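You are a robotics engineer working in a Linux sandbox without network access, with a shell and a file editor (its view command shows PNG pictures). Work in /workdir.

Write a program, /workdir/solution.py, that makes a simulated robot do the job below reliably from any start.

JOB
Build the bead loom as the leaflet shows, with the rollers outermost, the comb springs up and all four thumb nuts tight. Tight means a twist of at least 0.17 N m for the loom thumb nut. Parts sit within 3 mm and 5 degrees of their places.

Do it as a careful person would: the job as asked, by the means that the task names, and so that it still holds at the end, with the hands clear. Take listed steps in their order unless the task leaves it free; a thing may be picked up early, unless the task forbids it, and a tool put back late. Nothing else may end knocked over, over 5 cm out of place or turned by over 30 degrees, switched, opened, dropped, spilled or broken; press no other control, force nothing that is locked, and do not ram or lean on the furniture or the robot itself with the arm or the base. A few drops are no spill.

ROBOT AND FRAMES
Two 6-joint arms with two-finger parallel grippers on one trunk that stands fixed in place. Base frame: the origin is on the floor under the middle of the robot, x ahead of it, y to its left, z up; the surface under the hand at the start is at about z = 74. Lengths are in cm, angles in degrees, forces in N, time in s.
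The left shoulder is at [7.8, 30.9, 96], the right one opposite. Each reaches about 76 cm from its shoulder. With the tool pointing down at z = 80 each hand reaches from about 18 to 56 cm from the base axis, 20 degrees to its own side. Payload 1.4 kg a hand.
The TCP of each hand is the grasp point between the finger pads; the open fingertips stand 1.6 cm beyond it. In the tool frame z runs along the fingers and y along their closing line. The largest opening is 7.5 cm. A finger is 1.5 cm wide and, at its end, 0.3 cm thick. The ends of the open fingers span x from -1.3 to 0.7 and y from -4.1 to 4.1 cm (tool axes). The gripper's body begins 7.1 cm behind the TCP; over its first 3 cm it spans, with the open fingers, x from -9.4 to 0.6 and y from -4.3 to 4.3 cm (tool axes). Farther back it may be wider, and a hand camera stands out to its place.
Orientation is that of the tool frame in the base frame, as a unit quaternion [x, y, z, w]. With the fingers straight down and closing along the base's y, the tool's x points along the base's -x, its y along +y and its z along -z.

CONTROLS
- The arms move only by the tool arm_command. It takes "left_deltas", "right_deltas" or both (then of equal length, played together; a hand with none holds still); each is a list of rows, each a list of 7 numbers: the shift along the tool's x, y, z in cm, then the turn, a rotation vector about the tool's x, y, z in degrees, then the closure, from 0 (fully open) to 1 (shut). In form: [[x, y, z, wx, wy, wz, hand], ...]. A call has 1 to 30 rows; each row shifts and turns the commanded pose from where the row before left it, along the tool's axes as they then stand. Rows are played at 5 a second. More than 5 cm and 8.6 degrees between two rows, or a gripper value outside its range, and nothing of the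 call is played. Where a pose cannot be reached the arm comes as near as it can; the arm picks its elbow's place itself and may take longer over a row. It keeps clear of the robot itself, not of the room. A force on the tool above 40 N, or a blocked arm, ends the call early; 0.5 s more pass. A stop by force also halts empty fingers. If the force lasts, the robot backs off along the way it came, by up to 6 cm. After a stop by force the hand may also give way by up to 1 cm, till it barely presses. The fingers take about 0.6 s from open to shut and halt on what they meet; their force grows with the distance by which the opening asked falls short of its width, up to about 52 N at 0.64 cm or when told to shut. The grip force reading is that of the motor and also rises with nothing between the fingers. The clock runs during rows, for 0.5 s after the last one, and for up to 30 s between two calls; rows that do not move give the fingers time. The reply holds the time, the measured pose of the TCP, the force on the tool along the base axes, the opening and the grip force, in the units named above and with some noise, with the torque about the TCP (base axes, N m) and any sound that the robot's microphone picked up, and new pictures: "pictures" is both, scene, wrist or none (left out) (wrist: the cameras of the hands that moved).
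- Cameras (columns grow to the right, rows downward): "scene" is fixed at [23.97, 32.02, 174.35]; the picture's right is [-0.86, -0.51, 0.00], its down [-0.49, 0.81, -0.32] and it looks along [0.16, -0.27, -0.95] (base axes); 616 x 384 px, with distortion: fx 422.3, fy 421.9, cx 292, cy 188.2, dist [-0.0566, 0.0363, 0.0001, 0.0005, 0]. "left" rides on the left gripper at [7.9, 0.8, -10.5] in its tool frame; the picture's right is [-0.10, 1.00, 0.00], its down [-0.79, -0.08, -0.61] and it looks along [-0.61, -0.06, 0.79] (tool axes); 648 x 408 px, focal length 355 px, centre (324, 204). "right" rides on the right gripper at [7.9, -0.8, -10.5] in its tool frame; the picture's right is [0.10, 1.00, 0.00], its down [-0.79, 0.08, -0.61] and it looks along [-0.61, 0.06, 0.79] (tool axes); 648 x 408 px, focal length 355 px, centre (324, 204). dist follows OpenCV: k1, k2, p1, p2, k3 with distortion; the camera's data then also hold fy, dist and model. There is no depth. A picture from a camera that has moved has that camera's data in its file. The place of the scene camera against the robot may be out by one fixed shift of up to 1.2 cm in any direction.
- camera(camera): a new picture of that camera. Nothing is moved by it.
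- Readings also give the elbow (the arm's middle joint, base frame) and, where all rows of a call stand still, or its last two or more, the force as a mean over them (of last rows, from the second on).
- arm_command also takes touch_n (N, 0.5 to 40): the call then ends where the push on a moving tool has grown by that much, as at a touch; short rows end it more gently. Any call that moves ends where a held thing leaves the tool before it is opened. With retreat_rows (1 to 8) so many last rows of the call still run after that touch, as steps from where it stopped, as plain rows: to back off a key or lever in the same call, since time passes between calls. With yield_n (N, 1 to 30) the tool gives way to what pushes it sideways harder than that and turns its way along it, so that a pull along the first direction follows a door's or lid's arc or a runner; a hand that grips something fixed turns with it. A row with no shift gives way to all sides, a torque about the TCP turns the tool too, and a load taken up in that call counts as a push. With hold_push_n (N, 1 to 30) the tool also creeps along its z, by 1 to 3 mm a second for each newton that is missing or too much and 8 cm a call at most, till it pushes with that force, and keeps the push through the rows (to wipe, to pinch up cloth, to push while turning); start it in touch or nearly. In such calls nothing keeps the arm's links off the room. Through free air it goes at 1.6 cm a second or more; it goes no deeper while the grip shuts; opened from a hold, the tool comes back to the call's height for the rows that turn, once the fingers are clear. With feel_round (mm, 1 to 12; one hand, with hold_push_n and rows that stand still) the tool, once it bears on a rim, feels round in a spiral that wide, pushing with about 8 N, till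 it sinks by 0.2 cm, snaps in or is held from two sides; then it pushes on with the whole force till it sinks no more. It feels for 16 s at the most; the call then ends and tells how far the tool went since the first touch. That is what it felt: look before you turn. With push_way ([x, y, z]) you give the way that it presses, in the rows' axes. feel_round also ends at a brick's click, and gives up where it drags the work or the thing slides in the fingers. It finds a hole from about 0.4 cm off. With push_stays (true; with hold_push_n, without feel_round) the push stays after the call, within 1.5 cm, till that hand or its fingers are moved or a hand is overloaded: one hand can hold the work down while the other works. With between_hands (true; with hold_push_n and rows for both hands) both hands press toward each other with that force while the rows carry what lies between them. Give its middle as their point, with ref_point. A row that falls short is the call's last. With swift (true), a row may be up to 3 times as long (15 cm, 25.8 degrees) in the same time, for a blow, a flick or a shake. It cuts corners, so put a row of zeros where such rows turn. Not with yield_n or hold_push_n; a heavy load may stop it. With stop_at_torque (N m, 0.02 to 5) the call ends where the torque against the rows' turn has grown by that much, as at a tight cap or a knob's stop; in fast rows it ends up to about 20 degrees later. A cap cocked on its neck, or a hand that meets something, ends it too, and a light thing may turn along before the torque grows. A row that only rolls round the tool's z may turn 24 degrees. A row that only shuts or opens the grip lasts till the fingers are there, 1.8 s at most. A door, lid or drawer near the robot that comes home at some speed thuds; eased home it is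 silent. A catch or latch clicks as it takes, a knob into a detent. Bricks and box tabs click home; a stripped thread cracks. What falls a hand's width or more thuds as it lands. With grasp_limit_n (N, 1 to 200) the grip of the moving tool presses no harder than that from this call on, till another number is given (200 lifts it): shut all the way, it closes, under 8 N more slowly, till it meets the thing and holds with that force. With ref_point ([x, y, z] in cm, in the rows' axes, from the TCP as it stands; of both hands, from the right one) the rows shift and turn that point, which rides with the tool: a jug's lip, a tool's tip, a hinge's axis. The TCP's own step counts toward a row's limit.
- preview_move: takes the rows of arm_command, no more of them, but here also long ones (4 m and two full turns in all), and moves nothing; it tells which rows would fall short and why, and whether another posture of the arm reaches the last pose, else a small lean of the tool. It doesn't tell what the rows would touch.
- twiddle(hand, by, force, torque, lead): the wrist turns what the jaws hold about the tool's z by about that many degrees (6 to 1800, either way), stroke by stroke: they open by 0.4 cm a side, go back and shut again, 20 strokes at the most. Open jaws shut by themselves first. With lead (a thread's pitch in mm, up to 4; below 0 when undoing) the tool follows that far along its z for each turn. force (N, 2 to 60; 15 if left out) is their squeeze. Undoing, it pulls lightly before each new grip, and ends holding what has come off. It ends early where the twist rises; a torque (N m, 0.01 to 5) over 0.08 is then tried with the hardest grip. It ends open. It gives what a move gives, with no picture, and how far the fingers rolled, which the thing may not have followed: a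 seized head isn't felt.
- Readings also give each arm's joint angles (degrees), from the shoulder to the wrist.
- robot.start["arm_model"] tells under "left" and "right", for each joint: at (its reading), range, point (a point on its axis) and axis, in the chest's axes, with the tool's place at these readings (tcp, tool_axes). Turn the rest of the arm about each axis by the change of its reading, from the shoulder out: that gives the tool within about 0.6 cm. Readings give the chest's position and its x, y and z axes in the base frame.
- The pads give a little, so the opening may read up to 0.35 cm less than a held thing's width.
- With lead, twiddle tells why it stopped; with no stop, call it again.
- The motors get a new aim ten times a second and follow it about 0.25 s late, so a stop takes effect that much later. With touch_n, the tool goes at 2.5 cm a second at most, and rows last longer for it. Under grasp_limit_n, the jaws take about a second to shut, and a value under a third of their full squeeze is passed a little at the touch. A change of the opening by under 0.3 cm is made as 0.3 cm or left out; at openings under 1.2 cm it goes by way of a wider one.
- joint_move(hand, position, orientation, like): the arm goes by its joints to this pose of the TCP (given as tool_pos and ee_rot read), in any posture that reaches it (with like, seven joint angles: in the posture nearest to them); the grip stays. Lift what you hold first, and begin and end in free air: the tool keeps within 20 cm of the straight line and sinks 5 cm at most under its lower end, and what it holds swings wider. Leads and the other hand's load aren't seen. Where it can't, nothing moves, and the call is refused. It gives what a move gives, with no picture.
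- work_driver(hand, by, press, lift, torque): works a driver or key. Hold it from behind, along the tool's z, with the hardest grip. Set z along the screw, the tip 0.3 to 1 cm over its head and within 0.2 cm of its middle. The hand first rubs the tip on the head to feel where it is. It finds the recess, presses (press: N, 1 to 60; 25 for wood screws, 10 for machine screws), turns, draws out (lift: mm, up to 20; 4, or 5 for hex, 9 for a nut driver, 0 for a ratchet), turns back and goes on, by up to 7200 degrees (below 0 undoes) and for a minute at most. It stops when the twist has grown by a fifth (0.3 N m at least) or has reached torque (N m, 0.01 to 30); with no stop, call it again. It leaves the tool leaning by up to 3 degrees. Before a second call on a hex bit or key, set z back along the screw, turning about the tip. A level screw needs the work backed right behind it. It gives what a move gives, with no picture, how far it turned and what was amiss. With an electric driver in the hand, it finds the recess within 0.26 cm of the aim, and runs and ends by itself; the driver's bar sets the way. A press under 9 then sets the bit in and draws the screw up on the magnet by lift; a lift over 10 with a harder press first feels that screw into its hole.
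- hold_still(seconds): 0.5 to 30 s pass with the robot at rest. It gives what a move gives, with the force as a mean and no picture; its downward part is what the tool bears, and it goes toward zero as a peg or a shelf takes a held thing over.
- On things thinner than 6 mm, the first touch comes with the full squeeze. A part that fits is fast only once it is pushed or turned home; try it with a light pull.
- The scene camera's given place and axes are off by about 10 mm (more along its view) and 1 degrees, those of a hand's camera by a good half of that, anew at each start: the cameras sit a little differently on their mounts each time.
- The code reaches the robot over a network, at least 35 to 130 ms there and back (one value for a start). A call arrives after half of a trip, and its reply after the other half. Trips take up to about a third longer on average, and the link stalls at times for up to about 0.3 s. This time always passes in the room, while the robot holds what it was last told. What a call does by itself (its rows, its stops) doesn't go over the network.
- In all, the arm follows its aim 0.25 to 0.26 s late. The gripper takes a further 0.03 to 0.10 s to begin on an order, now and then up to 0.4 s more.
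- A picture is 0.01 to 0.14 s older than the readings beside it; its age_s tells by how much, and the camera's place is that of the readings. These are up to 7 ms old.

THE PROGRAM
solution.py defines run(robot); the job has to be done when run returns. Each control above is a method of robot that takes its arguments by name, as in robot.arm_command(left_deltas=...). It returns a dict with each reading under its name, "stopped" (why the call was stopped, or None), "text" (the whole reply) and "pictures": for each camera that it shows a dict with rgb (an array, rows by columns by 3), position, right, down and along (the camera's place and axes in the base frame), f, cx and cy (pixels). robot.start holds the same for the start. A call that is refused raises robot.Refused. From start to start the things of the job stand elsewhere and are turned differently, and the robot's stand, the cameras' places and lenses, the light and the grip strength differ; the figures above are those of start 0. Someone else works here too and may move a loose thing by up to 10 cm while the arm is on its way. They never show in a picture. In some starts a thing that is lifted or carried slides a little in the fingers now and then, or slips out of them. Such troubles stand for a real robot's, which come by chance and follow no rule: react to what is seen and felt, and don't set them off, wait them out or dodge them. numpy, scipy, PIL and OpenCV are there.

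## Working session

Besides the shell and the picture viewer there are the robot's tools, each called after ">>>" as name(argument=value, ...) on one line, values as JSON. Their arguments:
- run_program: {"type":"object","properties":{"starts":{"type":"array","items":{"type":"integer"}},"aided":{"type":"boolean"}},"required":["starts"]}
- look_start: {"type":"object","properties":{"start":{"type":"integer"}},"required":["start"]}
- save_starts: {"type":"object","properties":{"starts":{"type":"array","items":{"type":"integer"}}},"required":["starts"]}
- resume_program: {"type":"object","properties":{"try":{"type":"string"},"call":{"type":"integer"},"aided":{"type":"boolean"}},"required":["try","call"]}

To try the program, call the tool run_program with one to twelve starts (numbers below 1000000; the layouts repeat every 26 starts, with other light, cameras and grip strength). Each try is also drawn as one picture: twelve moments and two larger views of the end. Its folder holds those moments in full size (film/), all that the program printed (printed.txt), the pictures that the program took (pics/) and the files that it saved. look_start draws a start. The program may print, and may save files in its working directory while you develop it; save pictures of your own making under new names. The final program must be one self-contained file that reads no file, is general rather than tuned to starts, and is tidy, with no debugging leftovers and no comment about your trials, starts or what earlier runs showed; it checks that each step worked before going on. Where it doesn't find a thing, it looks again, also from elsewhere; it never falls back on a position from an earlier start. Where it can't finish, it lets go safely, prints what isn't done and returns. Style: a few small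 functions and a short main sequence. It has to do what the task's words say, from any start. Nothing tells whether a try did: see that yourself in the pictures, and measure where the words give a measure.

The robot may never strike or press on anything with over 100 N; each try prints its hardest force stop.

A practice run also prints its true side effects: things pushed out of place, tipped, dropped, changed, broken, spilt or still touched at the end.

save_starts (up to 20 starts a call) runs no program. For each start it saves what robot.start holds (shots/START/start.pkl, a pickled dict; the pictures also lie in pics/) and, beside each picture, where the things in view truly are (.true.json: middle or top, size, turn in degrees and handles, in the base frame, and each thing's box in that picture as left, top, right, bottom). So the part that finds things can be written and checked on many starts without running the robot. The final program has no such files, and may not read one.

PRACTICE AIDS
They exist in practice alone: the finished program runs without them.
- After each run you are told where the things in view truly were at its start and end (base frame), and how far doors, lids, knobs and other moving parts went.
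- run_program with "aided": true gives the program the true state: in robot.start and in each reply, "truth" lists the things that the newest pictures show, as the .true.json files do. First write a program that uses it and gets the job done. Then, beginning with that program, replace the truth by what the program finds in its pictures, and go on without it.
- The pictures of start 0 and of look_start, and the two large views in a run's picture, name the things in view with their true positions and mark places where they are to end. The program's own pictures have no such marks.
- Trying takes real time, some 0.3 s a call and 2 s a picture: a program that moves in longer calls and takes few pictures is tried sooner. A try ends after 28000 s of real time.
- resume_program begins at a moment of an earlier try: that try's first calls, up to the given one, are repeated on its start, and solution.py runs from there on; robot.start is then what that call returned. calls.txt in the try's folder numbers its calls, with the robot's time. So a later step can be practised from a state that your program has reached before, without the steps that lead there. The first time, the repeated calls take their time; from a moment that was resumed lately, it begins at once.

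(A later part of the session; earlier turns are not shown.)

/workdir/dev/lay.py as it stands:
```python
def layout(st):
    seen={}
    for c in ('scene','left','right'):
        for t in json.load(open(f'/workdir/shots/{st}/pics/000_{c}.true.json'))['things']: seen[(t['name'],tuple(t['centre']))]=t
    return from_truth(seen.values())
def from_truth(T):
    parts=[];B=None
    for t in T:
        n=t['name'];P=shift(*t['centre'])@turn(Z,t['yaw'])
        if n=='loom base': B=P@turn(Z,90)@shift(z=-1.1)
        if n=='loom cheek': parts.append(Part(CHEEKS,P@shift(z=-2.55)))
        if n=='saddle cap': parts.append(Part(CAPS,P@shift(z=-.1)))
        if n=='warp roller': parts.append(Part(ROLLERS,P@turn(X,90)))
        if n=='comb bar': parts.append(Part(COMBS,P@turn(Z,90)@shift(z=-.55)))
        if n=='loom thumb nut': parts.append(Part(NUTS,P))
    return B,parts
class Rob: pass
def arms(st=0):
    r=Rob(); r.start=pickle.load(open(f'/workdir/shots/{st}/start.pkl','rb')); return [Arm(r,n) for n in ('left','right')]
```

```bash
cd /workdir; cat src/g_bench.py; cat dev/hooks.py dev/m8.py dev/m7.py dev/build.py
```

```text
# ---------------------------------------------------------------- what lies on the bench

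LYING = [(0.5, 0.5, 0.12, 0.8, 0.8, 6.0), (1.2, 1.2, 0.7, 4.0, 4.0, 10.0)]
CALIBRATION_VIEWS = [  # place on the base, then yaw from the arm's heading, pitch, roll and distance
    (0, 2, 0, 15, 0, 34), (0, 9, 55, 5, 0, 27), (0, 10, -60, 8, 0, 25), (2, -8, 0, 40, 0, 27),
    (0, -6, -35, 28, 15, 29), (-1, 11, 10, -3, -15, 24), (0, 3, 40, 30, -12, 24), (0, 11, -15, 25, 20, 23)]
SURVEY_VIEWS = [  # place relative to the base, on the arm's own side, and yaw from the arm's heading
    (-2, 31, 0), (11, 26, 0), (13, 8, 0), (-4, 42, -30), (-11, 12, -35), (7, 38, 25), (13, 15, -45),
    (-9, 28, 50), (-6, 52, 0), (13, 0, 35), (0, 22, -60), (-11, 0, 0), (4, 44, -50), (15, 22, 45)]


def viewpoint(arm, target, yaw, pitch, roll, distance, bodies):
    """A reachable pose, near the one asked for, whose camera sees the target just clear of the fingertips."""
    heading = np.degrees(np.arctan2(*(np.array(target) - spot(arm.shoulder))[1::-1]))
    yaws, pitches, distances = np.meshgrid(np.arange(-60, 61, 15), np.arange(-30, 41, 5), np.arange(-3, 16, 3))
    change = ((yaws / 30) ** 2 + (pitches / 12) ** 2 + (distances / 6) ** 2).ravel()
    sight = spot(arm.mount) + (distance + distances.reshape(-1, 1)) * [-0.43, 0, 0.9]
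    poses = shift(*target) @ pointing(heading + yaw + yaws.ravel(), pitch + pitches.ravel(), roll) @ shift(*-sight.T)
    usable = np.flatnonzero(joint_room(arm.angles_for(poses)) > 3)
    for index in usable[change[usable].argsort()]:
        cloud = carry(poses[index:index + 1], arm.points())
        if cloud[..., Z].min() > TABLE + 10 and clearance(cloud, bodies, 3.0)[0] > 2.9:
            return poses[index]
    return None


def patches(mask, least):
    """The pixels of each connected patch of a mask, the largest first."""
    closed = cv2.morphologyEx(mask.astype(np.uint8), cv2.MORPH_CLOSE, np.ones((5, 5)))
    count, labels = cv2.connectedComponents(cv2.morphologyEx(closed, cv2.MORPH_OPEN, np.ones((3, 3))))
    found = [np.argwhere(labels == label)[:, ::-1] for label in np.flatnonzero(np.bincount(labels.ravel()) >= least) if label]
    return sorted(found, key=len, reverse=True)


def find_on_patch(view, shape, colour, pixels, rests, height, bodies, spread=(0.6, 0.6, 0.1, 0.8, 0.8, 8)):
    """The best match of a body to a coloured patch, over its ways to lie on a top of that height."""
    best, mask = Match(LEVEL), view.blurred(colour, 1)
    unknown = view.cover([*view.hand, *bodies]) & ~view.masks[colour]
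    mask = np.where(unknown, 0.5, mask).astype(np.float32)
    for rank, rest in enumerate(rests):
        middle = carry(rest, shape.centre)[0]
        places = view.on_plane(pixels[RANDOM.integers(len(pixels), size=(1500, 2))].mean(1), height + middle[Z])
        poses = shift(places[:, X], places[:, Y], height) @ turn(Z, RANDOM.uniform(0, 360, 1500)) @ shift(*-middle[:2]) @ rest
        fill = sample(mask, view.project(carry(poses, shape.core))).mean(1)
        for pose in poses[np.argsort(-fill)[:4]]:
            match = view.locate(shape, colour, pose, spread, bodies)
            if match.score > best.score + 0.05 * (rank > 0):
                best = match
            if best.edges > 0.85 and best.colour > 0.85 and shape is not CHEEK:
                break
    return best


class Bench:
    """The two arms, and what they know of the things on the table."""

    def __init__(self, robot):
        self.arms = [Arm(robot, "left"), Arm(robot, "right")]
        self.base = self.room = self.rack = self.tray = None
        self.parts, self.working, self.lost_at, self.troubles = [], None, None, 0

    def loose(self, kind):
        return [part for part in self.parts if part.kind is kind and part.seat is None]

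    def free_seats(self, kind):
        taken = {part.seat for part in self.parts if part.kind is kind}
        return [seat for seat in range(len(kind.seats)) if seat not in taken]

    def slack_nuts(self):
        return [part for part in self.parts if part.kind is NUTS and part.seat is not None and not part.tight]

    def bodies(self, *without):
        fixed = [(ROBOT_STAND, LEVEL), (ROOM, self.room), (BASE, self.base), (RACK, self.rack), (TRAY, self.tray)]
        parts = [part.body for part in self.parts if part not in without and part.held is None]
        return [(shape, pose) for shape, pose in fixed if pose is not None] + parts

    def forget(self, part):
        self.parts.remove(part)
        self.lost_at = np.r_[spot(part.pose)[:2], TABLE]

    def over_base(self, point, margin=0):
        return (abs(carry(inv(self.base), point)[0, :2]) < BASE.corners.max(0)[:2] + margin).all()

    def free_places(self, part, rests):
        """Poses in which a part could be set down, on the base or before it, clear of all else."""
        tops = [(0, y, BASE_TOP) for y in (-4, 4)] + [(-11.5, y, 0) for y in (-6, 6)]
        yaws = [0] if part.kind is NUTS else np.arange(0, 360 / len(part.kind.alike[:2]), 30)
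        shape, poses = part.kind.shape, []
        for (x, y, z), yaw, rest in itertools.product(tops, yaws, rests):
            pose = self.base @ shift(x, y, z) @ turn(Z, yaw) @ shift(*-carry(rest, shape.centre)[0, :2]) @ rest
            cloud = carry(pose, np.vstack([shape.corners, shape.edges[::3, :3]]))
            others = [body for body in self.bodies(part) if z == 0 or body[0] is not BASE]
            on_top = abs(carry(inv(self.base), cloud)[:, X] - x).max() < (5.5 if z else 4)
            if on_top and clearance(cloud[None], others, 1.5)[0] > 1.2:
                poses.append(pose)
        return poses

    def arm_near(self, pose):
        return min(self.arms, key=lambda arm: norm(spot(pose) - spot(arm.shoulder)))

    def use(self, arm):
        """Makes this the working arm, and gets the other out of its way."""
        if self.working is not arm:
            if self.working is not None:
                self.park(self.working)
            self.working = arm

    def park(self, arm):
        arm.travel(arm.pose_at(FOLDED * [arm.side, 1, 1, 1, 1, 1]), self.bodies())

    def view_from(self, arm, target, yaw=0, pitch=10, roll=0, distance=33):
        pose = viewpoint(arm, target, yaw, pitch, roll, distance, self.bodies())
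        if pose is None:
            return None
        self.use(arm)
        arm.travel(pose, self.bodies())
        return arm.look()

    def find_base(self, arm):
        """Looks over the middle of the table till the base shows, and fits the camera to the fingers there."""
        for x, y, yaw in [(43, 7, 0), (43, 7, 25), (40, 14, 0), (46, 0, 0), (43, 7, -25)]:
            target = (x, y, TABLE) if self.base is None else spot(self.base)
            view = self.view_from(arm, target, yaw * arm.side + 20 * arm.side, 15, 0, 42)
            if view is None:
                continue
            arm.set_gap(2.6)
            narrow, gap = arm.look(), arm.gap
            arm.set_gap(OPEN)
            share, mount = fit_camera_mount([view, narrow], [arm.gap, gap], arm.mount)
            if share < 0.6:
                continue
            arm.mount = mount
            view = arm.look()
            matches = [find_on_patch(view, BASE, "wood", pixels, [LEVEL], TABLE, [], (1.5, 1.5, 1.5, 3, 3, 4))
                       for pixels in patches(view.masks["wood"], 6000)[:2]]
            match = max(matches, key=lambda m: m.score, default=Match(LEVEL))
            if match.edges > 0.75 and match.seen > 100 and match.colour > 0.7:
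                pose = match.pose @ HALF_TURN[int(match.pose[X, X] < 0)]
                return view, pose
        raise Trouble("the base is not to be seen")

    def calibrate(self, arm):
        """Learns the arm's errors from pictures of the base, taken from all round."""
        view, pose = self.find_base(arm)
        if self.base is None:
            self.base = self.room = level(pose, TABLE)
        sightings = []

        def note(view, match):
            spread = inv(match.information + np.eye(6) * 0.01) * 0.12 + np.diag(np.repeat([0.04, 0.07], 3) ** 2)
            sightings.append((arm.angles, inv(view.eye) @ match.pose @ shift(*BASE.centre), np.linalg.cholesky(inv(spread)).T))
            angles, seen, weights = map(np.array, zip(*sightings))

            def misses(errors):
                expected = inv(arm.pose_at(angles, errors) @ arm.mount) @ self.base @ shift(*BASE.centre)
                return (weights @ untwist(inv(seen) @ expected)[..., None]).ravel()
            fit = least_squares(lambda e: np.r_[np.arcsinh(misses(e) / 3) * 3, e / DOUBT], arm.errors)
            arm.errors = fit.x

        note(view, view.locate(BASE, "wood", pose, (1, 1, 1, 2, 2, 2), axes=pose))
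        for extra, (x, y, yaw, pitch, roll, distance) in itertools.product((0, 20), CALIBRATION_VIEWS):
            if len(sightings) > len(CALIBRATION_VIEWS):
                break
            target = spot(self.base @ shift(x, y * arm.side, BASE_TOP))
            view = self.view_from(arm, target, (yaw + extra) * arm.side, pitch, roll * arm.side, distance)
            doubt = max(0.3, 2.0 / len(sightings))
            match = view and view.locate(BASE, "wood", self.base, np.repeat([doubt, 1.5 * doubt], 3), axes=self.base)
            if match and match.edges > 0.88 and match.seen > 60:
                note(view, match)
        if len(sightings) < 5:
            raise Trouble("the base shows too badly to calibrate by")

    def on_table(self, point):
        x, y, z = carry(inv(self.room), point)[0]
        return -17.5 < x < 26 and x + abs(y) < 63 and abs(y) < 68 and -1 < z < 8

    def missing(self):
        return [kind for kind in KINDS if sum(part.kind is kind for part in self.parts) < len(kind.seats)]

    def locate_part(self, view, part, *spreads):
        """Fits a part near its known pose, and notes where it is. A cheek is also tried end for end."""
        kind, bodies = part.kind, self.bodies(part)
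        match = view.locate_within(kind.shape, kind.colour, part.pose, spreads, bodies)
        if kind is CHEEKS and match.good:
            flipped = view.locate(CHEEK, kind.colour, match.pose @ HALF_TURN[1], spreads[0], bodies)
            part.proof += match.closeness - flipped.closeness
            if part.proof < 0:
                part.proof, match = -part.proof, flipped
        if match.good:
            part.pose = kind.nearest_alike(match.pose, part.pose)
        return match

    def locate_loom(self, view, *hiding):
        """The pose of the base with its cheeks as this picture shows it. All that is on it is moved to match."""
        cheeks = [part for part in self.parts if part.kind is CHEEKS and part.seat is not None]
        loom = loom_shape(tuple(part.seat for part in cheeks))
        others = [part.body for part in self.parts if part.held is None and part not in cheeks]
        for spread in [(0.3, 0.3, 0.3, 0.5, 0.5, 1.0), (1.5, 1.5, 0.3, 0.5, 0.5, 4), (5, 5, 0.3, 0.5, 0.5, 12)]:
            match = view.locate(loom, "wood", self.base, spread, [*others, *hiding], axes=self.base)
            if match.good and match.edges > 0.55 + 0.05 * spread[0]:
                moved = level(match.pose, TABLE)
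                for part in self.parts:
                    if part.held is None and self.over_base(spot(part.pose)):
                        part.pose = moved @ inv(self.base) @ part.pose
                self.base = moved
                return match.pose
        raise Trouble("the loom is not where it was")

    def find_loom(self):
        """Looks at the whole loom from above, from one side after another, till it shows."""
        for yaw in (0, 35, -35, 60, -60):
            view = self.view_from(self.working, spot(self.base), yaw, 15, 0, 38)
            with contextlib.suppress(Trouble):
                if view:
                    return self.locate_loom(view)
        raise Trouble("the loom is not to be seen")

    def find_holder(self, view, shape, colour, side):
        """The rack or the tray, on its side of the base."""
        pixels = np.argwhere(cv2.morphologyEx(view.masks["brown"].astype(np.uint8), cv2.MORPH_OPEN, np.ones((3, 3))))[:, ::-1]
        x, y, _ = carry(inv(self.room), view.on_plane(pixels, TABLE + 1.5)).T
        pixels = pixels[(abs(x) < 16) & (y * side > 18) & (y * side < 50)]
        if len(pixels) < 1200:
            return None
        spread, pitch = (1.0, 1.0, 0.05, 0.2, 0.2, 5), RACK_SLOTS[1, Y, 3] - RACK_SLOTS[0, Y, 3]
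        first = find_on_patch(view, shape, colour, pixels, [LEVEL], TABLE, self.bodies(), spread)
        others = [view.locate(shape, colour, first.pose @ shift(y=step), spread, self.bodies()) for step in (-pitch, pitch)]
        match = max(first, *others, key=lambda match: match.score)
        whole = view.shows(carry(match.pose, shape.core), []).mean() > 0.85
        return match.pose if whole and match.edges > (0.5 if shape is TRAY else 0.3) and match.seen > 60 else None

    def note_holders(self, view):
        if self.tray is None:
            self.tray = self.find_holder(view, TRAY, "brown", -1)
        if self.rack is None and (rack := self.find_holder(view, FULL_RACK, "any wood", 1)) is not None:
            cheeks = [Part(CHEEKS, rack @ slot) for slot in RACK_SLOTS]
            self.rack, self.parts = rack, self.parts + cheeks
            for _ in range(2):
                matches = [self.locate_part(view, cheek, (0.4, 0.4, 0.1, 0.3, 0.3, 2)) for cheek in cheeks]
                self.rack = shift(*np.mean([spot(cheek.pose) for cheek in cheeks] - spot(self.rack @ RACK_SLOTS), 0)) @ self.rack
            if not all(match.good for match in matches) or np.mean([match.edges for match in matches]) < 0.8:
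                self.rack, self.parts = None, self.parts[:-4]

    def note_parts(self, view, least_share):
        """Adds the parts that were not known and of which the picture shows that share."""
        for kind in self.missing():
            if kind is CHEEKS and self.rack is None:
                continue
            known = [part.body for part in self.parts if part.kind is kind] + [(BASE, self.base)] * (kind is CHEEKS)
            found = patches(view.masks[kind.colour] & ~view.cover(known, 5), 120)[:8]
            while found and kind in self.missing():
                pixels = found.pop(0)
                place = view.on_plane(pixels.mean(0)[None], TABLE + 1)
                if not self.on_table(place):
                    continue
                heights = [0.0] + [0.75] * (kind in (ROLLERS, COMBS)) + [BASE_TOP] * int(self.over_base(place[0], 2.5))
                match = max((find_on_patch(view, kind.shape, kind.colour, pixels, kind.rests, TABLE + height, self.bodies()) for height in heights),
                            key=lambda match: match.score)
                share = view.shows(carry(match.pose, kind.shape.core), []).mean()
                if match.good and match.edges > 0.8 * least_share and share >= least_share and self.is_new(kind, match.pose):
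                    self.parts.append(Part(kind, match.pose))
                    rest = pixels[~view.cover([self.parts[-1].body], 5)[pixels[:, 1], pixels[:, 0]]]
                    found += [rest] * (len(rest) > 150)

    def is_new(self, kind, pose):
        core = carry(pose, kind.shape.core)
        inside = [(shape.distances(carry(inv(other), core)).min(1) < 0).mean() for shape, other in self.bodies() if shape is not TRAY]
        return self.on_table(spot(pose)[None]) and max(inside) < 0.3

    def survey(self):
        """Looks over the table, from one place after another, till every part is known."""
        near, self.lost_at = self.lost_at, None
        views = [(arm, spot(self.room @ shift(x, y * arm.side)), yaw * arm.side)
                 for group in (SURVEY_VIEWS[:3], SURVEY_VIEWS[3:]) for arm in self.arms[::-1] for x, y, yaw in group]
        if near is not None:
            views.sort(key=lambda view: norm(view[1] - near))
            views = [(self.working, near, yaw) for yaw in (0, 40, -40)] + views
        for count, (arm, target, yaw) in enumerate(views * 2):
            if self.missing() and (view := self.view_from(arm, target, yaw)):
                self.note_parts(view, 0.85 if count < len(views) else 0.5)
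                self.note_holders(view)
        self.tell_ends()

    def tell_ends(self):
        """Looks at the loose cheeks till it is clear of each which end is which."""
        for yaw in (0, 25, -25, 50, -50):
            doubtful = [cheek for cheek in self.loose(CHEEKS) if cheek.proof < 0.15]
            if doubtful and (view := self.view_from(self.arm_near(doubtful[0].pose), spot(doubtful[0].pose), yaw, 20, 0, 28)):
                for cheek in doubtful:
                    self.locate_part(view, cheek, LYING[0])


# ---- dev hooks
import pickle,time,traceback,os
np.set_printoptions(precision=2,suppress=True,linewidth=200)
LOG=open('log.txt','w'); T0=time.time(); CALLS=[0]; SIM=[0]; MAXCALLS=[2500]; VIEWS=[]
import builtins
def log(*a): builtins.print('[%d %.0fs]'%(CALLS[0],SIM[0]),*a,file=LOG,flush=True)
def fmt(T): return '%s'%untwist(T)
NAMES={id(v):k for k,v in list(globals().items()) if isinstance(v,Shape)}
class Spy:
    def __init__(s,r): s.r=r; s.start=r.start; s.Refused=r.Refused; s.truth=r.start.get('truth')
    def __getattr__(s,n):
        def f(**k):
            try: d=getattr(s.r,n)(**k)
            except s.r.Refused as e: CALLS[0]+=1; log('REFUSED',n,e); raise
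            if CALLS[0]>=MAXCALLS[0]: raise SystemError('call cap')
            CALLS[0]+=1; SIM[0]=d.get('time',SIM[0]); s.truth=d.get('truth') or s.truth
            t=d['text']; extra=[l for l in t.split("\n") if not l.startswith(("time:","left_","right_","chest","picture","stops so"))and l.strip() and "joints allow a turn" not in l]
            if d.get('stopped') or (extra and n!='camera'): log('TEXT',n,d.get('stopped'),extra)
            return d
        return f
_vinit=View.__init__
def vinit(s,picture,eye,hand,mat):
    _vinit(s,picture,eye,hand,mat); s.n=len(VIEWS); VIEWS.append(1)
    pickle.dump(dict(pic={k:(cv2.imencode('.png',v)[1] if k=='rgb' else v) for k,v in picture.items()},eye=eye,tool=hand[0][1],gap=2*abs((inv(hand[0][1])@hand[1][1])[1,3]),mat=mat),open('v%03d.pkl'%s.n,'wb'))
View.__init__=vinit
MATCHES=[]
_locate=View.locate
def locate(s,shape,colour,guess,spread,bodies=(),axes=None):
    m=_locate(s,shape,colour,guess,spread,bodies,axes); MATCHES.append((s.n,NAMES.get(id(shape),'FRAME'),guess,m.pose,m.seen,m.edges,m.colour,spread))
    if traceback.extract_stack()[-2].name!='find_on_patch': log('  v%d'%s.n,NAMES.get(id(shape),'FRAME'),'n%d e%.2f c%.2f'%(m.seen,m.edges,m.colour),'at',spot(m.pose),'d',spot(m.pose)-spot(guess),untwist(m.pose@inv(guess))[3:])
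    return m
View.locate=locate
_fop=find_on_patch
def find_on_patch(view,shape,colour,pixels,*a,**k):
    m=_fop(view,shape,colour,pixels,*a,**k); log('  v%d patch'%view.n,NAMES.get(id(shape)),len(pixels),'n%d e%.2f c%.2f'%(m.seen,m.edges,m.colour),fmt(m.pose)); return m
_settle=Arm.settle
def settle(s,*a,**k):
    c=CALLS[0]; r=_settle(s,*a,**k); log('  settle in %d'%r,'miss',s.misses(a[0],*[(a[i+1] if len(a)>i+1 else k.get(n,d)) for i,(n,d) in enumerate([('point',(0,0,0)),('within',.05),('above',0)])])[0]); return r
Arm.settle=settle
def snapshot(b):
    return dict(calls=CALLS[0],arms=[{k:v for k,v in vars(a).items() if k not in('robot','reply','load')} for a in b.arms],loads=[b.parts.index(a.load) if a.load else None for a in b.arms],
        fixed={k:v for k,v in vars(b).items() if k not in('arms','parts','working')},working=b.working and b.working.name,
        parts=[(KINDS.index(p.kind),{k:v for k,v in vars(p).items() if k!='kind'}) for p in b.parts])
def checkpoint(b,tag=''):
    pickle.dump(snapshot(b),open('state%04d.pkl'%CALLS[0],'wb')); pickle.dump(MATCHES,open('matches.pkl','wb')); log('CHECKPOINT',tag,'real %.0f cpu %.0f'%(time.time()-T0,time.process_time()))
def restore(robot,S):
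    b=Bench(robot); vars(b).update(S['fixed']); b.parts=[Part(KINDS[k],**v) for k,v in S['parts']]; CALLS[0]=S['calls']
    for a,v,l in zip(b.arms,S['arms'],S['loads']): vars(a).update(v); a.load=None if l is None else b.parts[l]
    b.working={a.name:a for a in b.arms}.get(S['working']); return b
def show(b):
    log('base',fmt(b.base),'rack',b.rack is not None and fmt(b.rack),'tray',b.tray is not None and fmt(b.tray))
    for p in b.parts: log('   ',p.kind.name,p.seat,carry(p.pose,p.kind.shape.centre)[0],untwist(p.pose)[3:])
PLAYS=[]
_play=Arm.play
def play(s,commands,closures=None,**o):
    c0,m0=s.command.copy(),s.motors.copy(); r=_play(s,commands,closures,**o); PLAYS.append((CALLS[0],s.name,c0,m0,np.array(commands),s.motors.copy(),s.reply['time'],s.reply[s.name+'_contact_force'],traceback.extract_stack()[-2].name,{k:v for k,v in s.reply.items() if k not in('pictures','text','truth')})); return r
Arm.play=play
def rep(arm,tag,goal=None,foot=np.eye(4)):
    r=arm.reply; log('  ',tag,'F',np.array(r[arm.name+'_contact_force']),'gap',arm.gap,'lag',arm.command-arm.motors,
      *(() if goal is None else ('off',spot(arm.tool@arm.load.held@foot)-spot(goal@foot),untwist(arm.tool@arm.load.held@inv(goal))[3:])))
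def traced(name,before=None,after=None):
    f=globals()[name]
    def g(*a,**k):
        log(name.upper(),*(before(*a) if before else ()))
        try: r=f(*a,**k)
        except Trouble as t: log('TROUBLE in',name,t); raise
        if after: after(r,*a)
        return r
    globals()[name]=g
traced('plan_next',None,lambda t,b,k:log('  plan',k.name,t.arm.name,'seat',t.seat,'cost %.1f'%t.cost,'w',t.width,'pick',spot(t.pick),t.pick[:3,2],'put z',(t.goal@inv(t.part.pose)@t.pick)[:3,2]))
traced('take',None,lambda r,b,t:(rep(t.arm,'taken'),checkpoint(b,'taken')))
traced('put',None,lambda r,b,t:checkpoint(b,'put'))
traced('lower',lambda arm,goal,*a:('off',spot(arm.tool@arm.load.held)-spot(goal),untwist(arm.tool@arm.load.held@inv(goal))[3:]))
for n in ('recover','set_down','let_go','plan_regrip'): traced(n)
_ho=height_over
def height_over(arm,goal):
    h=_ho(arm,goal)
    if height_over.last!=CALLS[0]: height_over.last=CALLS[0]; log('   ',PLAYS[-1][8],'h %.2f'%h,'xy',(spot(arm.tool@arm.load.held)-spot(goal))[:2],untwist(arm.tool@arm.load.held@inv(goal))[3:],'F',np.array(arm.reply[arm.name+'_contact_force']))
    return h
height_over.last=0
TROUBLES=[0,4]
_rec=recover
def recover(b):
    TROUBLES[0]+=1; checkpoint(b,'trouble')
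    if TROUBLES[0]>=TROUBLES[1]: raise SystemError('too many troubles')
    return _rec(b)
def print(*a): log('PRINT',*a)
_screw=Arm.screw
def screw(s,axis,turns,torque,**o):
    t0=s.tool; r=_screw(s,axis,turns,torque,**o); d=untwist(inv(shift(*axis))@s.tool@inv(t0)@shift(*axis)); P=s.reply
    log('  SCREW stop',r,'of %.0f'%turns[-1],'went',d,'T',np.array(P[s.name+'_wrist_torque']),'F',np.array(P[s.name+'_contact_force']),'gap',s.gap,'grip',P[s.name+'_grasp_force'],'lag',s.command-s.motors)
    return r
Arm.screw=screw
def nut_truth(robot,at):
    T=[t for t in (robot.truth['things'] if isinstance(robot.truth,dict) else robot.truth or []) if 'nut' in t['name']]
    return T and min(T,key=lambda t:norm(np.array(t['centre'])-at))
_lp=Bench.locate_part
def locate_part(b,view,part,*s):
    m=_lp(b,view,part,*s)
    if part.kind is NUTS and part.seat is not None:
        t=nut_truth(b.arms[0].robot,spot(part.pose)); log('  NUT',untwist(inv(b.base@NUTS.seats[part.seat])@part.pose)[:5],'truth',t and {k:v for k,v in t.items() if k not in('name','size','box')})
    if part.kind is CHEEKS: log('    proof %.2f'%part.proof)
    return m
Bench.locate_part=locate_part
traced('start_thread',None,lambda r,b,a,s:log('  caught',r))
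traced('is_fast',None,lambda r,b,a:log('  fast',r))
_ss=sight_seat
def sight_seat(b,arm,seat):
    g=_ss(b,arm,seat)
    if arm.load.kind is NUTS:
        miss=spot(arm.load.pose)-spot(g)-[0,0,STUD_TIP]; sg=unit(spot(g)-spot(arm.tool@arm.mount)); t=nut_truth(arm.robot,spot(g))
        log('  nutmiss',miss,'perp %.2f'%norm(np.cross(miss,sg)),'tilt',untwist(arm.load.pose@inv(g))[3:5],'truth',t and t['centre'])
    return g
traced('tighten',None,lambda r,b,n:checkpoint(b,'tight'))
traced('plan_stroke',None,lambda r,b,n:log('  stroke',r[0].name,'lean %.0f'%angle_between(r[1][0][:3,2],np.array([0,0,-1])),len(r[1]),r[0].angles_for(b.base@NUTS.seats[n.seat]@r[1][[0,-1]])))
def which(robot):
    return STARTS[min(STARTS,key=lambda k:norm(np.array(k)-robot.start['left_tool_pos']))]
SURE=-1
def main(robot):
    h=int(round(robot.start['left_tool_pos'][0]*100)); seat,stairs=h%4,1; TROUBLES[1]=3; MAXCALLS[0]=370
    Bench.free_seats=lambda b,kind:[s for s in [seat] if s not in {p.seat for p in b.parts if p.kind is kind}]
    b=Bench(robot)
    for a in b.arms: a.resync()
    b.park(b.arms[1])
    for a in b.arms:
        b.calibrate(a); log(a.name,a.errors,untwist(a.mount))
    checkpoint(b); b.survey(); show(b); checkpoint(b)
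    for kind in (CHEEKS,CAPS,NUTS):
        if not fit_all(b,kind): return
    if stairs:
        nut=[p for p in b.parts if p.tight][0]; arm,holds=plan_stroke(b,nut); b.use(arm); seat=b.base@NUTS.seats[nut.seat]
        arm.set_gap(3.9); arm.travel(raised(seat@holds[0],2),b.bodies()); seat=b.locate_loom(arm.look())@NUTS.seats[nut.seat]; arm.glide(seat@holds[0],.4); arm.settle(seat@holds[0],FINGERTIPS,.1)
        arm.rest(); arm.set_gap(0,grasp_limit_n=200)
        for T in (.15,.25,.35,.5,.7):
            arm.screw(spot(seat),np.arange(1,28)*.5,T); arm.rest(); rep(arm,'rest'); v=arm.look(); b.locate_loom(v); b.locate_part(v,nut,ON_LOOM)
        arm.set_gap(3.9); arm.rise()
    checkpoint(b)
STARTS={(28.41, 42.86, 98.87): (0, 0), (32.43, 9.48, 95.99): (3, 1), (25.39, 47.09, 95.7): (2, 1), (28.76, 42.32, 95.67): (1, 0)}
def which(robot):
    return STARTS[min(STARTS,key=lambda k:norm(np.array(k)-robot.start['left_tool_pos']))]
def half(end):
    Bench.free_seats=lambda b,kind:[s for s in range(len(kind.seats)) if s%2==end and s not in {p.seat for p in b.parts if p.kind is kind}]
def main(robot):
    end,stairs=which(robot); half(end); TROUBLES[1]=5
    b=Bench(robot)
    for a in b.arms: a.resync()
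    b.park(b.arms[1])
    for a in b.arms:
        b.calibrate(a); log(a.name,a.errors,untwist(a.mount))
    checkpoint(b); b.survey(); show(b); checkpoint(b)
    for kind in KINDS:
        if not fit_all(b,kind): return
    if stairs:
        nut=[p for p in b.parts if p.tight and p.seat>1][0]; arm,holds=plan_stroke(b,nut); b.use(arm); seat=b.base@NUTS.seats[nut.seat]
        arm.set_gap(3.9); arm.travel(raised(seat@holds[0],2),b.bodies()); seat=b.locate_loom(arm.look())@NUTS.seats[nut.seat]; arm.glide(seat@holds[0],.4); arm.settle(seat@holds[0],FINGERTIPS,.1)
        arm.rest(); arm.set_gap(0,grasp_limit_n=200)
        for T in (.15,.25,.35,.5,.7):
            arm.screw(seat,np.arange(1,28)*.5,T); arm.rest(); rep(arm,'rest'); v=arm.look(); b.locate_loom(v); b.locate_part(v,nut,ON_LOOM)
        arm.set_gap(3.9); arm.rise()
    checkpoint(b)
STARTS={(28.41, 42.86, 98.87): (0, 0), (32.43, 9.48, 95.99): (1, 1), (25.39, 47.09, 95.7): (0, 1), (28.76, 42.32, 95.67): (1, 0)}
# usage: build.py main.py [state.pkl]  -> solution.py with dev hooks
import sys,glob,base64
s=''.join(open(f).read() for f in sorted(glob.glob('/workdir/src/*.py')))
if len(sys.argv)>1:
    s+='\n'+open('/workdir/dev/hooks.py').read()
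    s+='\nSTATE=%s\n'%('pickle.loads(__import__("base64").b64decode(%r))'%base64.b64encode(open(sys.argv[2],'rb').read()) if len(sys.argv)>2 else None)
    s+=open(sys.argv[1]).read()
    s+='''
def run(robot):
    try: main(Spy(robot))
    except Exception: log(traceback.format_exc())
    pickle.dump(PLAYS,open('plays.pkl','wb')); pickle.dump(MATCHES,open('matches.pkl','wb')); log('END real %.0f cpu %.0f'%(time.time()-T0,time.process_time()))
'''
open('/workdir/solution.py','w').write(s.rstrip()+'\n'); compile(s,'solution.py','exec')

if len(sys.argv)>1:
    import subprocess; r=subprocess.run('mkdir -p /tmp/smoke && cd /tmp/smoke && python3 -c "import runpy; runpy.run_path(\'/workdir/solution.py\')[\'log\'](1)"; python3 -m pyflakes /workdir/solution.py 2>/dev/null | grep undefined',shell=True)
```

```bash
cd /workdir; cat src/c_vision.py; cat dev/dry.py
```

```text
# ---------------------------------------------------------------- vision

def colour_masks(rgb, mat):
    """Where each colour shows, judged against the colour of the green mat, and that colour."""
    light = np.log(cv2.GaussianBlur(rgb, (0, 0), 0.9) + 4)
    red, blue = light[..., 0] - light[..., 1], light[..., 2] - light[..., 1]
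    green = (red < -0.07) & (blue < -0.08) & (rgb[..., 1] > 40)
    if green.mean() > 0.02:
        mat = np.median(light[green], 0)
    red, blue = red - mat[0] + mat[1], blue - mat[2] + mat[1]
    bright = (light - mat).max(2)
    warmth = blue + 1.35 * red
    return mat, {
        "blue": blue - red > 0.55,
        "red": red + 0.5 * blue > 0.75,
        "yellow": blue < -0.56,
        "wood": (red > 0.44) & (warmth < 0.55) & (blue > -0.56),
        "brown": (red > 0.37) & (red < 0.75) & (warmth > 0.55) & (bright < 0.3),
        "grey": (abs(red - 0.19) < 0.11) & (abs(blue - 0.2) < 0.13) & (bright < 0.4),
        "black": (abs(red - 0.19) < 0.11) & (abs(blue - 0.2) < 0.13) & (bright < -0.2),
    }


def sample(image, pixels):
    flat = pixels.reshape(len(pixels), -1, 2).astype(np.float32)
    values = cv2.remap(image, flat[..., 0], flat[..., 1], cv2.INTER_LINEAR, borderMode=cv2.BORDER_REPLICATE)
    return values.reshape(pixels.shape[:-1] + image.shape[2:])


@dataclass
class Match:
    """A body fitted to a picture: how much of it shows, and how well its edges and colour agree."""
    pose: np.ndarray
    seen: int = 0
    edges: float = 0.0
    colour: float = 0.0
    closeness: float = 0.0
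    step: np.ndarray = None
    information: np.ndarray = None

    @property
    def score(self):
        return self.closeness * self.colour * self.seen / (self.seen + 8)

    @property
    def good(self):
        return self.seen >= 12 and self.edges > 0.55 and self.colour > 0.6


class View:
    """A picture from a hand's camera, whose pose is `eye`; `hand` lists the bodies of that hand."""

    def __init__(self, picture, eye, hand, mat):
        rgb = picture["rgb"].astype(np.float32)
        self.eye, self.hand = eye, hand
        self.focal, self.middle = picture["f"], np.array([picture["cx"], picture["cy"]]) - 0.5
        self.size = np.array(rgb.shape[1::-1])
        self.image = np.sqrt(cv2.GaussianBlur(rgb, (0, 0), 0.7) + 4) * 20
        self.mat, self.masks = colour_masks(rgb, mat)
        self.masks["black"] &= ~self.cover(hand, 3)
        self.masks["any wood"] = self.masks["wood"] | self.masks["brown"]
        self._blurred = {}

    def project(self, points):
        local = (points - spot(self.eye)) @ self.eye[:3, :3]
        return local[..., :2] / np.maximum(local[..., 2:], 0.3) * self.focal + self.middle

    def on_plane(self, pixels, height):
        rays = rotate(self.eye, np.c_[(pixels - self.middle) / self.focal, np.ones(len(pixels))])
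        return spot(self.eye) + rays * (height - self.eye[Z, 3]) / np.minimum(rays[:, 2:], -1e-3)

    def cover(self, bodies, margin=0):
        """The pixels that the bodies take up."""
        mask = np.zeros(self.size[::-1], np.uint8)
        for shape, pose in bodies:
            for piece in shape.pieces:
                outline = cv2.convexHull((self.project(carry(pose, piece)) * 8).astype(np.int32))
                cv2.fillConvexPoly(mask, outline, 1, shift=3)
        return cv2.dilate(mask, np.ones((2 * margin + 1,) * 2)) > 0

    def shows(self, points, bodies):
        """Which points lie in the picture and behind none of the bodies."""
        pixels = self.project(points)
        shown = ((pixels > 3) & (pixels < self.size - 4)).all(1) & ((points - spot(self.eye)) @ self.eye[:3, Z] > 3)
        for shape, pose in [*self.hand, *bodies]:
            back = inv(pose)
            shown[shown] = ~shape.hides(carry(back, points[shown]), spot(back @ self.eye), 0.12)
        return shown

    def visible_edges(self, shape, pose, bodies):
        """Indices of the edge samples that show, and which of them lie on the outline."""
        eye = spot(inv(pose) @ self.eye)
        points, normals = shape.edges[:, :3], shape.edges[:, 6:].reshape(-1, 2, 3)
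        facing = (normals * unit(eye - points)[:, None]).sum(2)
        outline = facing[:, 0] * facing[:, 1] < 0
        crease = ((normals[:, 0] * normals[:, 1]).sum(1) < 0.75) | shape.on_rim
        index = np.flatnonzero(outline | (crease & (facing.min(1) > 0.12)))
        index = index[~shape.hides(points[index], eye, -0.02 - shape.bevel)]
        index = index[self.shows(carry(pose, points[index]), bodies)]
        return index, outline[index]

    def edge_pixels(self, edges, pose):
        """Pixels of edge samples and the normals there, pointing out of the body."""
        pixels = self.project(carry(pose, edges[:, :3]))
        along = unit(self.project(carry(pose, edges[:, :3] + 0.01 * edges[:, 3:6])) - pixels)
        outward = self.project(carry(pose, edges[:, :3] + 0.01 * (edges[:, 6:9] + edges[:, 9:]))) - pixels
        normals = along[:, ::-1] * [1, -1]
        return pixels, normals * np.where((normals * outward).sum(1, keepdims=True) < 0, -1, 1)

    def contrasts(self, pixels, normals, reach):
        """Offsets along the normals, the picture's contrast at each, and where that has its peaks."""
        offsets = np.arange(-reach - 1, reach + 1.1, 0.5)
        line = pixels[:, None] + offsets[:, None] * normals[:, None]
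        profile = sum(sample(self.image, line + k * normals[:, None, ::-1] * [1, -1]) for k in (-1.2, 0, 1.2)) / 3
        slope = norm(profile[:, 2:] - profile[:, :-2], axis=2)
        peaks = np.where((slope[:, 1:-1] >= slope[:, :-2]) & (slope[:, 1:-1] > slope[:, 2:]), slope[:, 1:-1], 0)
        return offsets[1:-1], slope, np.pad(peaks, ((0, 0), (1, 1)))

    def nearest_edges(self, pixels, normals, reach):
        """Offset along each normal to the most marked edge near by, and its contrast."""
        offsets, slope, peaks = self.contrasts(pixels, normals, reach)
        best = np.maximum((peaks ** 0.5 * np.exp(-0.5 * (offsets / reach) ** 2)).argmax(1), 1)
        before, peak, after = (slope[np.arange(len(best)), best + k] for k in (-1, 0, 1))
        fine = np.clip(0.25 * (before - after) / np.minimum(before - 2 * peak + after, -1e-6), -0.5, 0.5)
        return offsets[best] + fine, np.where(peaks.max(1) > 0, peak, 0)

    def blurred(self, colour, blur):
        if (colour, blur) not in self._blurred:
            self._blurred[colour, blur] = cv2.GaussianBlur(self.masks[colour].astype(np.float32), (0, 0), blur)
        return self._blurred[colour, blur]

    def colour_share(self, shape, colour, pose, bodies):
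        points = carry(pose, shape.core)
        points = points[self.shows(points, [*bodies, *((trim, pose) for trim in shape.trim)])]
        return sample(self.blurred(colour, 0.5), self.project(points)).mean() if len(points) else 0.0

    def locate(self, shape, colour, guess, spread, bodies=(), axes=None):
        """Finds a body near a guess. The spread is the doubt in shift and turn, along the axes of a pose or the world's."""
        frame = np.eye(4) if axes is None else axes.copy()
        frame[:3, 3] = carry(guess, shape.centre)[0]
        bodies = [(other, pose) for other, pose in bodies if self.may_hide(other, pose, frame, shape.radius)]
        fit = Fit(self, shape, colour, guess, frame, np.array(spread, float), bodies)
        best = fit.refine(np.zeros(6))
        for _ in range(3):
            if best.edges < 0.9 or best.colour < 0.8:
                best = max(best, fit.refine(fit.by_colour()), key=lambda match: match.score)
        for _ in range(3):
            if best.seen >= 12 and best.colour > 0.5 and best.closeness < 0.85:
                best = max(best, fit.refine(fit.by_edges(best.step), (2, 2, 2)), key=lambda match: match.score)
        return best

    def locate_within(self, shape, colour, guess, spreads, bodies=(), axes=None):
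        """Tries ever wider spreads; a wider one has to give a clearly better match."""
        best = Match(guess)
        for spread in spreads:
            if not (best.good and best.edges > 0.85):
                match = self.locate(shape, colour, guess, spread, bodies, axes)
                best = match if match.score > best.score + 0.06 else best
        return best

    def may_hide(self, shape, pose, target, radius):
        ray, away = spot(target) - spot(self.eye), carry(pose, shape.centre)[0] - spot(self.eye)
        return norm(away - ray * np.clip(away @ ray / (ray @ ray), 0, 1)) < shape.radius + radius + 2


@dataclass
class Fit:
    """The search for a body in a view. Its poses are steps from the guess, along the axes of the frame."""
    view: View
    shape: Shape
    colour: str
    guess: np.ndarray
    frame: np.ndarray
    spread: np.ndarray
    bodies: list

    def pose(self, steps):
        return about(self.frame, twist(steps)) @ self.guess

    def edges(self, step):
        """For the edge samples that show: pixels, normals, shift along these for each step, and which are sure to stand out."""
        index, outline = self.view.visible_edges(self.shape, self.pose(step), self.bodies)
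        pixels, normals = self.view.edge_pixels(self.shape.edges[index], self.pose(step))
        moved = self.view.project(carry(self.pose(step + np.eye(6) * 1e-3), self.shape.edges[index, :3]))
        return pixels, normals, ((moved - pixels) * normals).sum(2).T / 1e-3, outline | self.shape.on_rim[index]

    def by_colour(self):
        """The step that lays the outline best on the coloured patch."""
        view, shape, step, width = self.view, self.shape, np.zeros(6), self.spread
        scale = view.focal / norm(spot(self.guess) - spot(view.eye))
        for count in (2500, 800, 400):
            index, outline = view.visible_edges(shape, self.pose(step), self.bodies)
            edges = shape.edges[index[outline & shape.coloured[index]]]
            if len(edges) < 8:
                break
            edges = edges[::1 + len(edges) // 120]
            normals = view.edge_pixels(edges, self.pose(step))[1]
            blur = np.clip(np.round(0.3 * scale * max(width[:3].max(), 0.01 * shape.radius * width[3:].max())), 1, 12)
            steps = step + RANDOM.normal(size=(count, 6)) * width
            pixels = view.project(carry(self.pose(steps), edges[:, :3]))
            mask = view.blurred(self.colour, blur)
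            score = (sample(mask, pixels - blur * normals) - sample(mask, pixels + blur * normals)).mean(1)
            step, width = steps[(score - 0.004 * ((steps / self.spread) ** 2).sum(1)).argmax()], width * 0.35
        return step

    def by_edges(self, start, reach=12):
        """The step near by that lays most edges on edges of the picture, looking farthest where the fit is held least."""
        pixels, normals, slopes, _ = self.edges(start)
        offsets, _, peaks = self.view.contrasts(pixels, normals, reach)
        near = np.exp(-(offsets[:, None] - offsets) ** 2 / 1.2)
        votes = np.pad((np.clip((peaks - 3) / 6, 0, 1)[..., None] * near).max(1), ((0, 0), (1, 1)))
        scatter = np.linalg.cholesky(inv(slopes.T @ slopes / (0.5 * len(slopes)) + np.diag(self.spread ** -2.0))).T
        steps = np.zeros((1, 6))
        for width in (2.5, 0.8, 0.3):
            steps = np.vstack([steps, steps[RANDOM.integers(len(steps), size=1500)] + RANDOM.normal(size=(1500, 6)) @ scatter * width])
            columns = np.clip(np.rint((steps @ slopes.T - offsets[0]) * 2).astype(int) + 1, 0, len(offsets) + 1)
            score = votes[np.arange(len(slopes)), columns].sum(1) - 0.2 * (((start + steps) / self.spread) ** 2).sum(1)
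            steps = steps[np.argsort(-score)[:12]]
        return start + steps[0]

    def refine(self, step, reaches=(4, 3, 2, 2)):
        """Draws the body's edges to the nearest ones in the picture."""
        prior = np.diag(6 / self.spread ** 2)
        for reach in reaches:
            pixels, normals, slopes, sure = self.edges(step)
            if sure.sum() < 8:
                return Match(self.guess)
            offsets, contrast = self.view.nearest_edges(pixels, normals, reach)
            trust = np.clip((contrast - 4) / 12, 0, 1) * np.where(sure, 1, 0.5)
            change = np.zeros(6)
            for _ in range(6):
                misses = offsets - slopes @ change
                weights = trust / (1 + (misses / (reach / 4)) ** 2)
                information = slopes.T @ (weights[:, None] * slopes)
                change = np.linalg.solve(information + prior, slopes.T @ (weights * offsets) - prior @ step)
            step = step + change
        agree = ((abs(misses) < 1) & (contrast > 6))[sure].mean()
        closeness = (np.exp(-(misses / 0.9) ** 2) * np.clip((contrast - 3) / 4, 0, 1)).mean() - 0.04 * step @ prior @ step / len(sure)
        share = self.view.colour_share(self.shape, self.colour, self.pose(step), self.bodies)
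        return Match(self.pose(step), sure.sum(), agree, share, closeness, step, information)


# ideal arm + ideal vision: dry.py starts...
exec(open('/workdir/dev/lib.py').read()); exec(open('/workdir/dev/lay.py').read())
N=[0]; V='-v' in sys.argv
def play(s,commands,closures=None,**o):
    N[0]+=1; c=np.array(commands)[-1]; assert np.isfinite(np.array(commands)).all(),'nan command'
    s.command=c.copy(); s.motors=s.aim if getattr(s,'aim',None) is not None else s.motors; s.aim=None
    if closures is not None: s.closure=float(np.ravel(closures)[-1]); s.gap=max(OPEN*(1-s.closure),WIDTH[0] if s.closure==1 else 0)
Arm.play=play; Arm.angles=property(lambda s:s.motors); Arm.resync=lambda s:None
_follow=Arm.follow
def follow(s,path,**o):
    if len(path): s.aim=np.array(path)[-1].copy()
    return _follow(s,path,**o)
Arm.follow=follow
def pulse(s,ch): N[0]+=1; s.motors=s.motors+ch; s.command=s.motors.copy()
Arm.pulse=pulse
WIDTH=[0]
def lower(arm,goal,entry,push,floor=-1): arm.motors=arm.angles_for(shift(z=max(floor,0))@goal@inv(arm.load.held)); arm.command=arm.motors.copy(); N[0]+=8
class FV:
    def locate(s,shape,colour,guess,*a,**k): return Match(guess,100,1,1,0.5)
    def locate_within(s,shape,colour,guess,*a,**k): return Match(guess,100,1,1,0.9)
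Arm.look=lambda s:FV()
_take=take
import builtins
def print(*a,**k):
    if len(a)==1:
        OUT.append('[%s]'%a[0])
        if b.troubles>1: raise KeyError
    else: builtins.print(*a,**k)
_fa=fit_all
def fit_all(*a):
    try: return _fa(*a)
    except KeyError: return False
def take(b,t):
    sk=norm(untwist(inv(t.pick@t.held)@t.part.pose)[3:]); OUT.append('skew%.0f'%sk if sk>1 else 'tight' if t.gap-t.width<1 and t.width<6 else ''); OUT.append('E' if t.width>6 else '')
    WIDTH[0]=t.width; OUT.append('%s%s%s(%.1f)'%(t.part.kind.name[:3].upper() if t.seat is None else '',t.arm.name[0],'' if t.seat is None else t.seat,t.cost)); return _take(b,t)
def start_thread(b,a,s): return True
def tighten(b,n):
    arm,h=plan_stroke(b,n); n.tight=True; OUT.append('<%s %d/%d>'%(arm.name[0],angle_between(h[0][:3,2],np.array([0,0,-1])).round(),(len(h)-1)*7.5))
for st in map(int,[a for a in sys.argv[1:] if a!='-v']):
    r=Rob(); r.start=pickle.load(open('/workdir/shots/%d/start.pkl'%st,'rb')); b=Bench(r); b.base,b.parts=layout(st); b.base=b.room=b.base@HALF_TURN[int(b.base[X,X]<0)]; t0=time.time(); OUT=[]
    b.survey=lambda:None; b.working=b.arms[0]; N[0]=0
    cs=[p for p in b.parts if p.kind is CHEEKS]; d=spot(cs[0].pose)-spot(cs[1].pose); b.rack=shift(*np.mean([spot(p.pose) for p in cs],0)[:2],TABLE)@turn(Z,np.degrees(np.arctan2(d[1],d[0]))+90); b.tray=b.base@shift(-5,-31.75)
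    for k in KINDS:
        OUT.append('|')
        for i in range(len(b.loose(k))):
            pass
        if len(b.loose(k))<len(k.seats): OUT.append('(%d known)'%len(b.loose(k)))
        seats=k.seats; k.seats=seats[:len(b.loose(k))]
        ok=fit_all(b,k); k.seats=seats
        if not ok: OUT.append('FAILED'); break
    print(st,' '.join(o for o in OUT if o),'%.0fs'%(time.time()-t0),N[0],flush=True)
```

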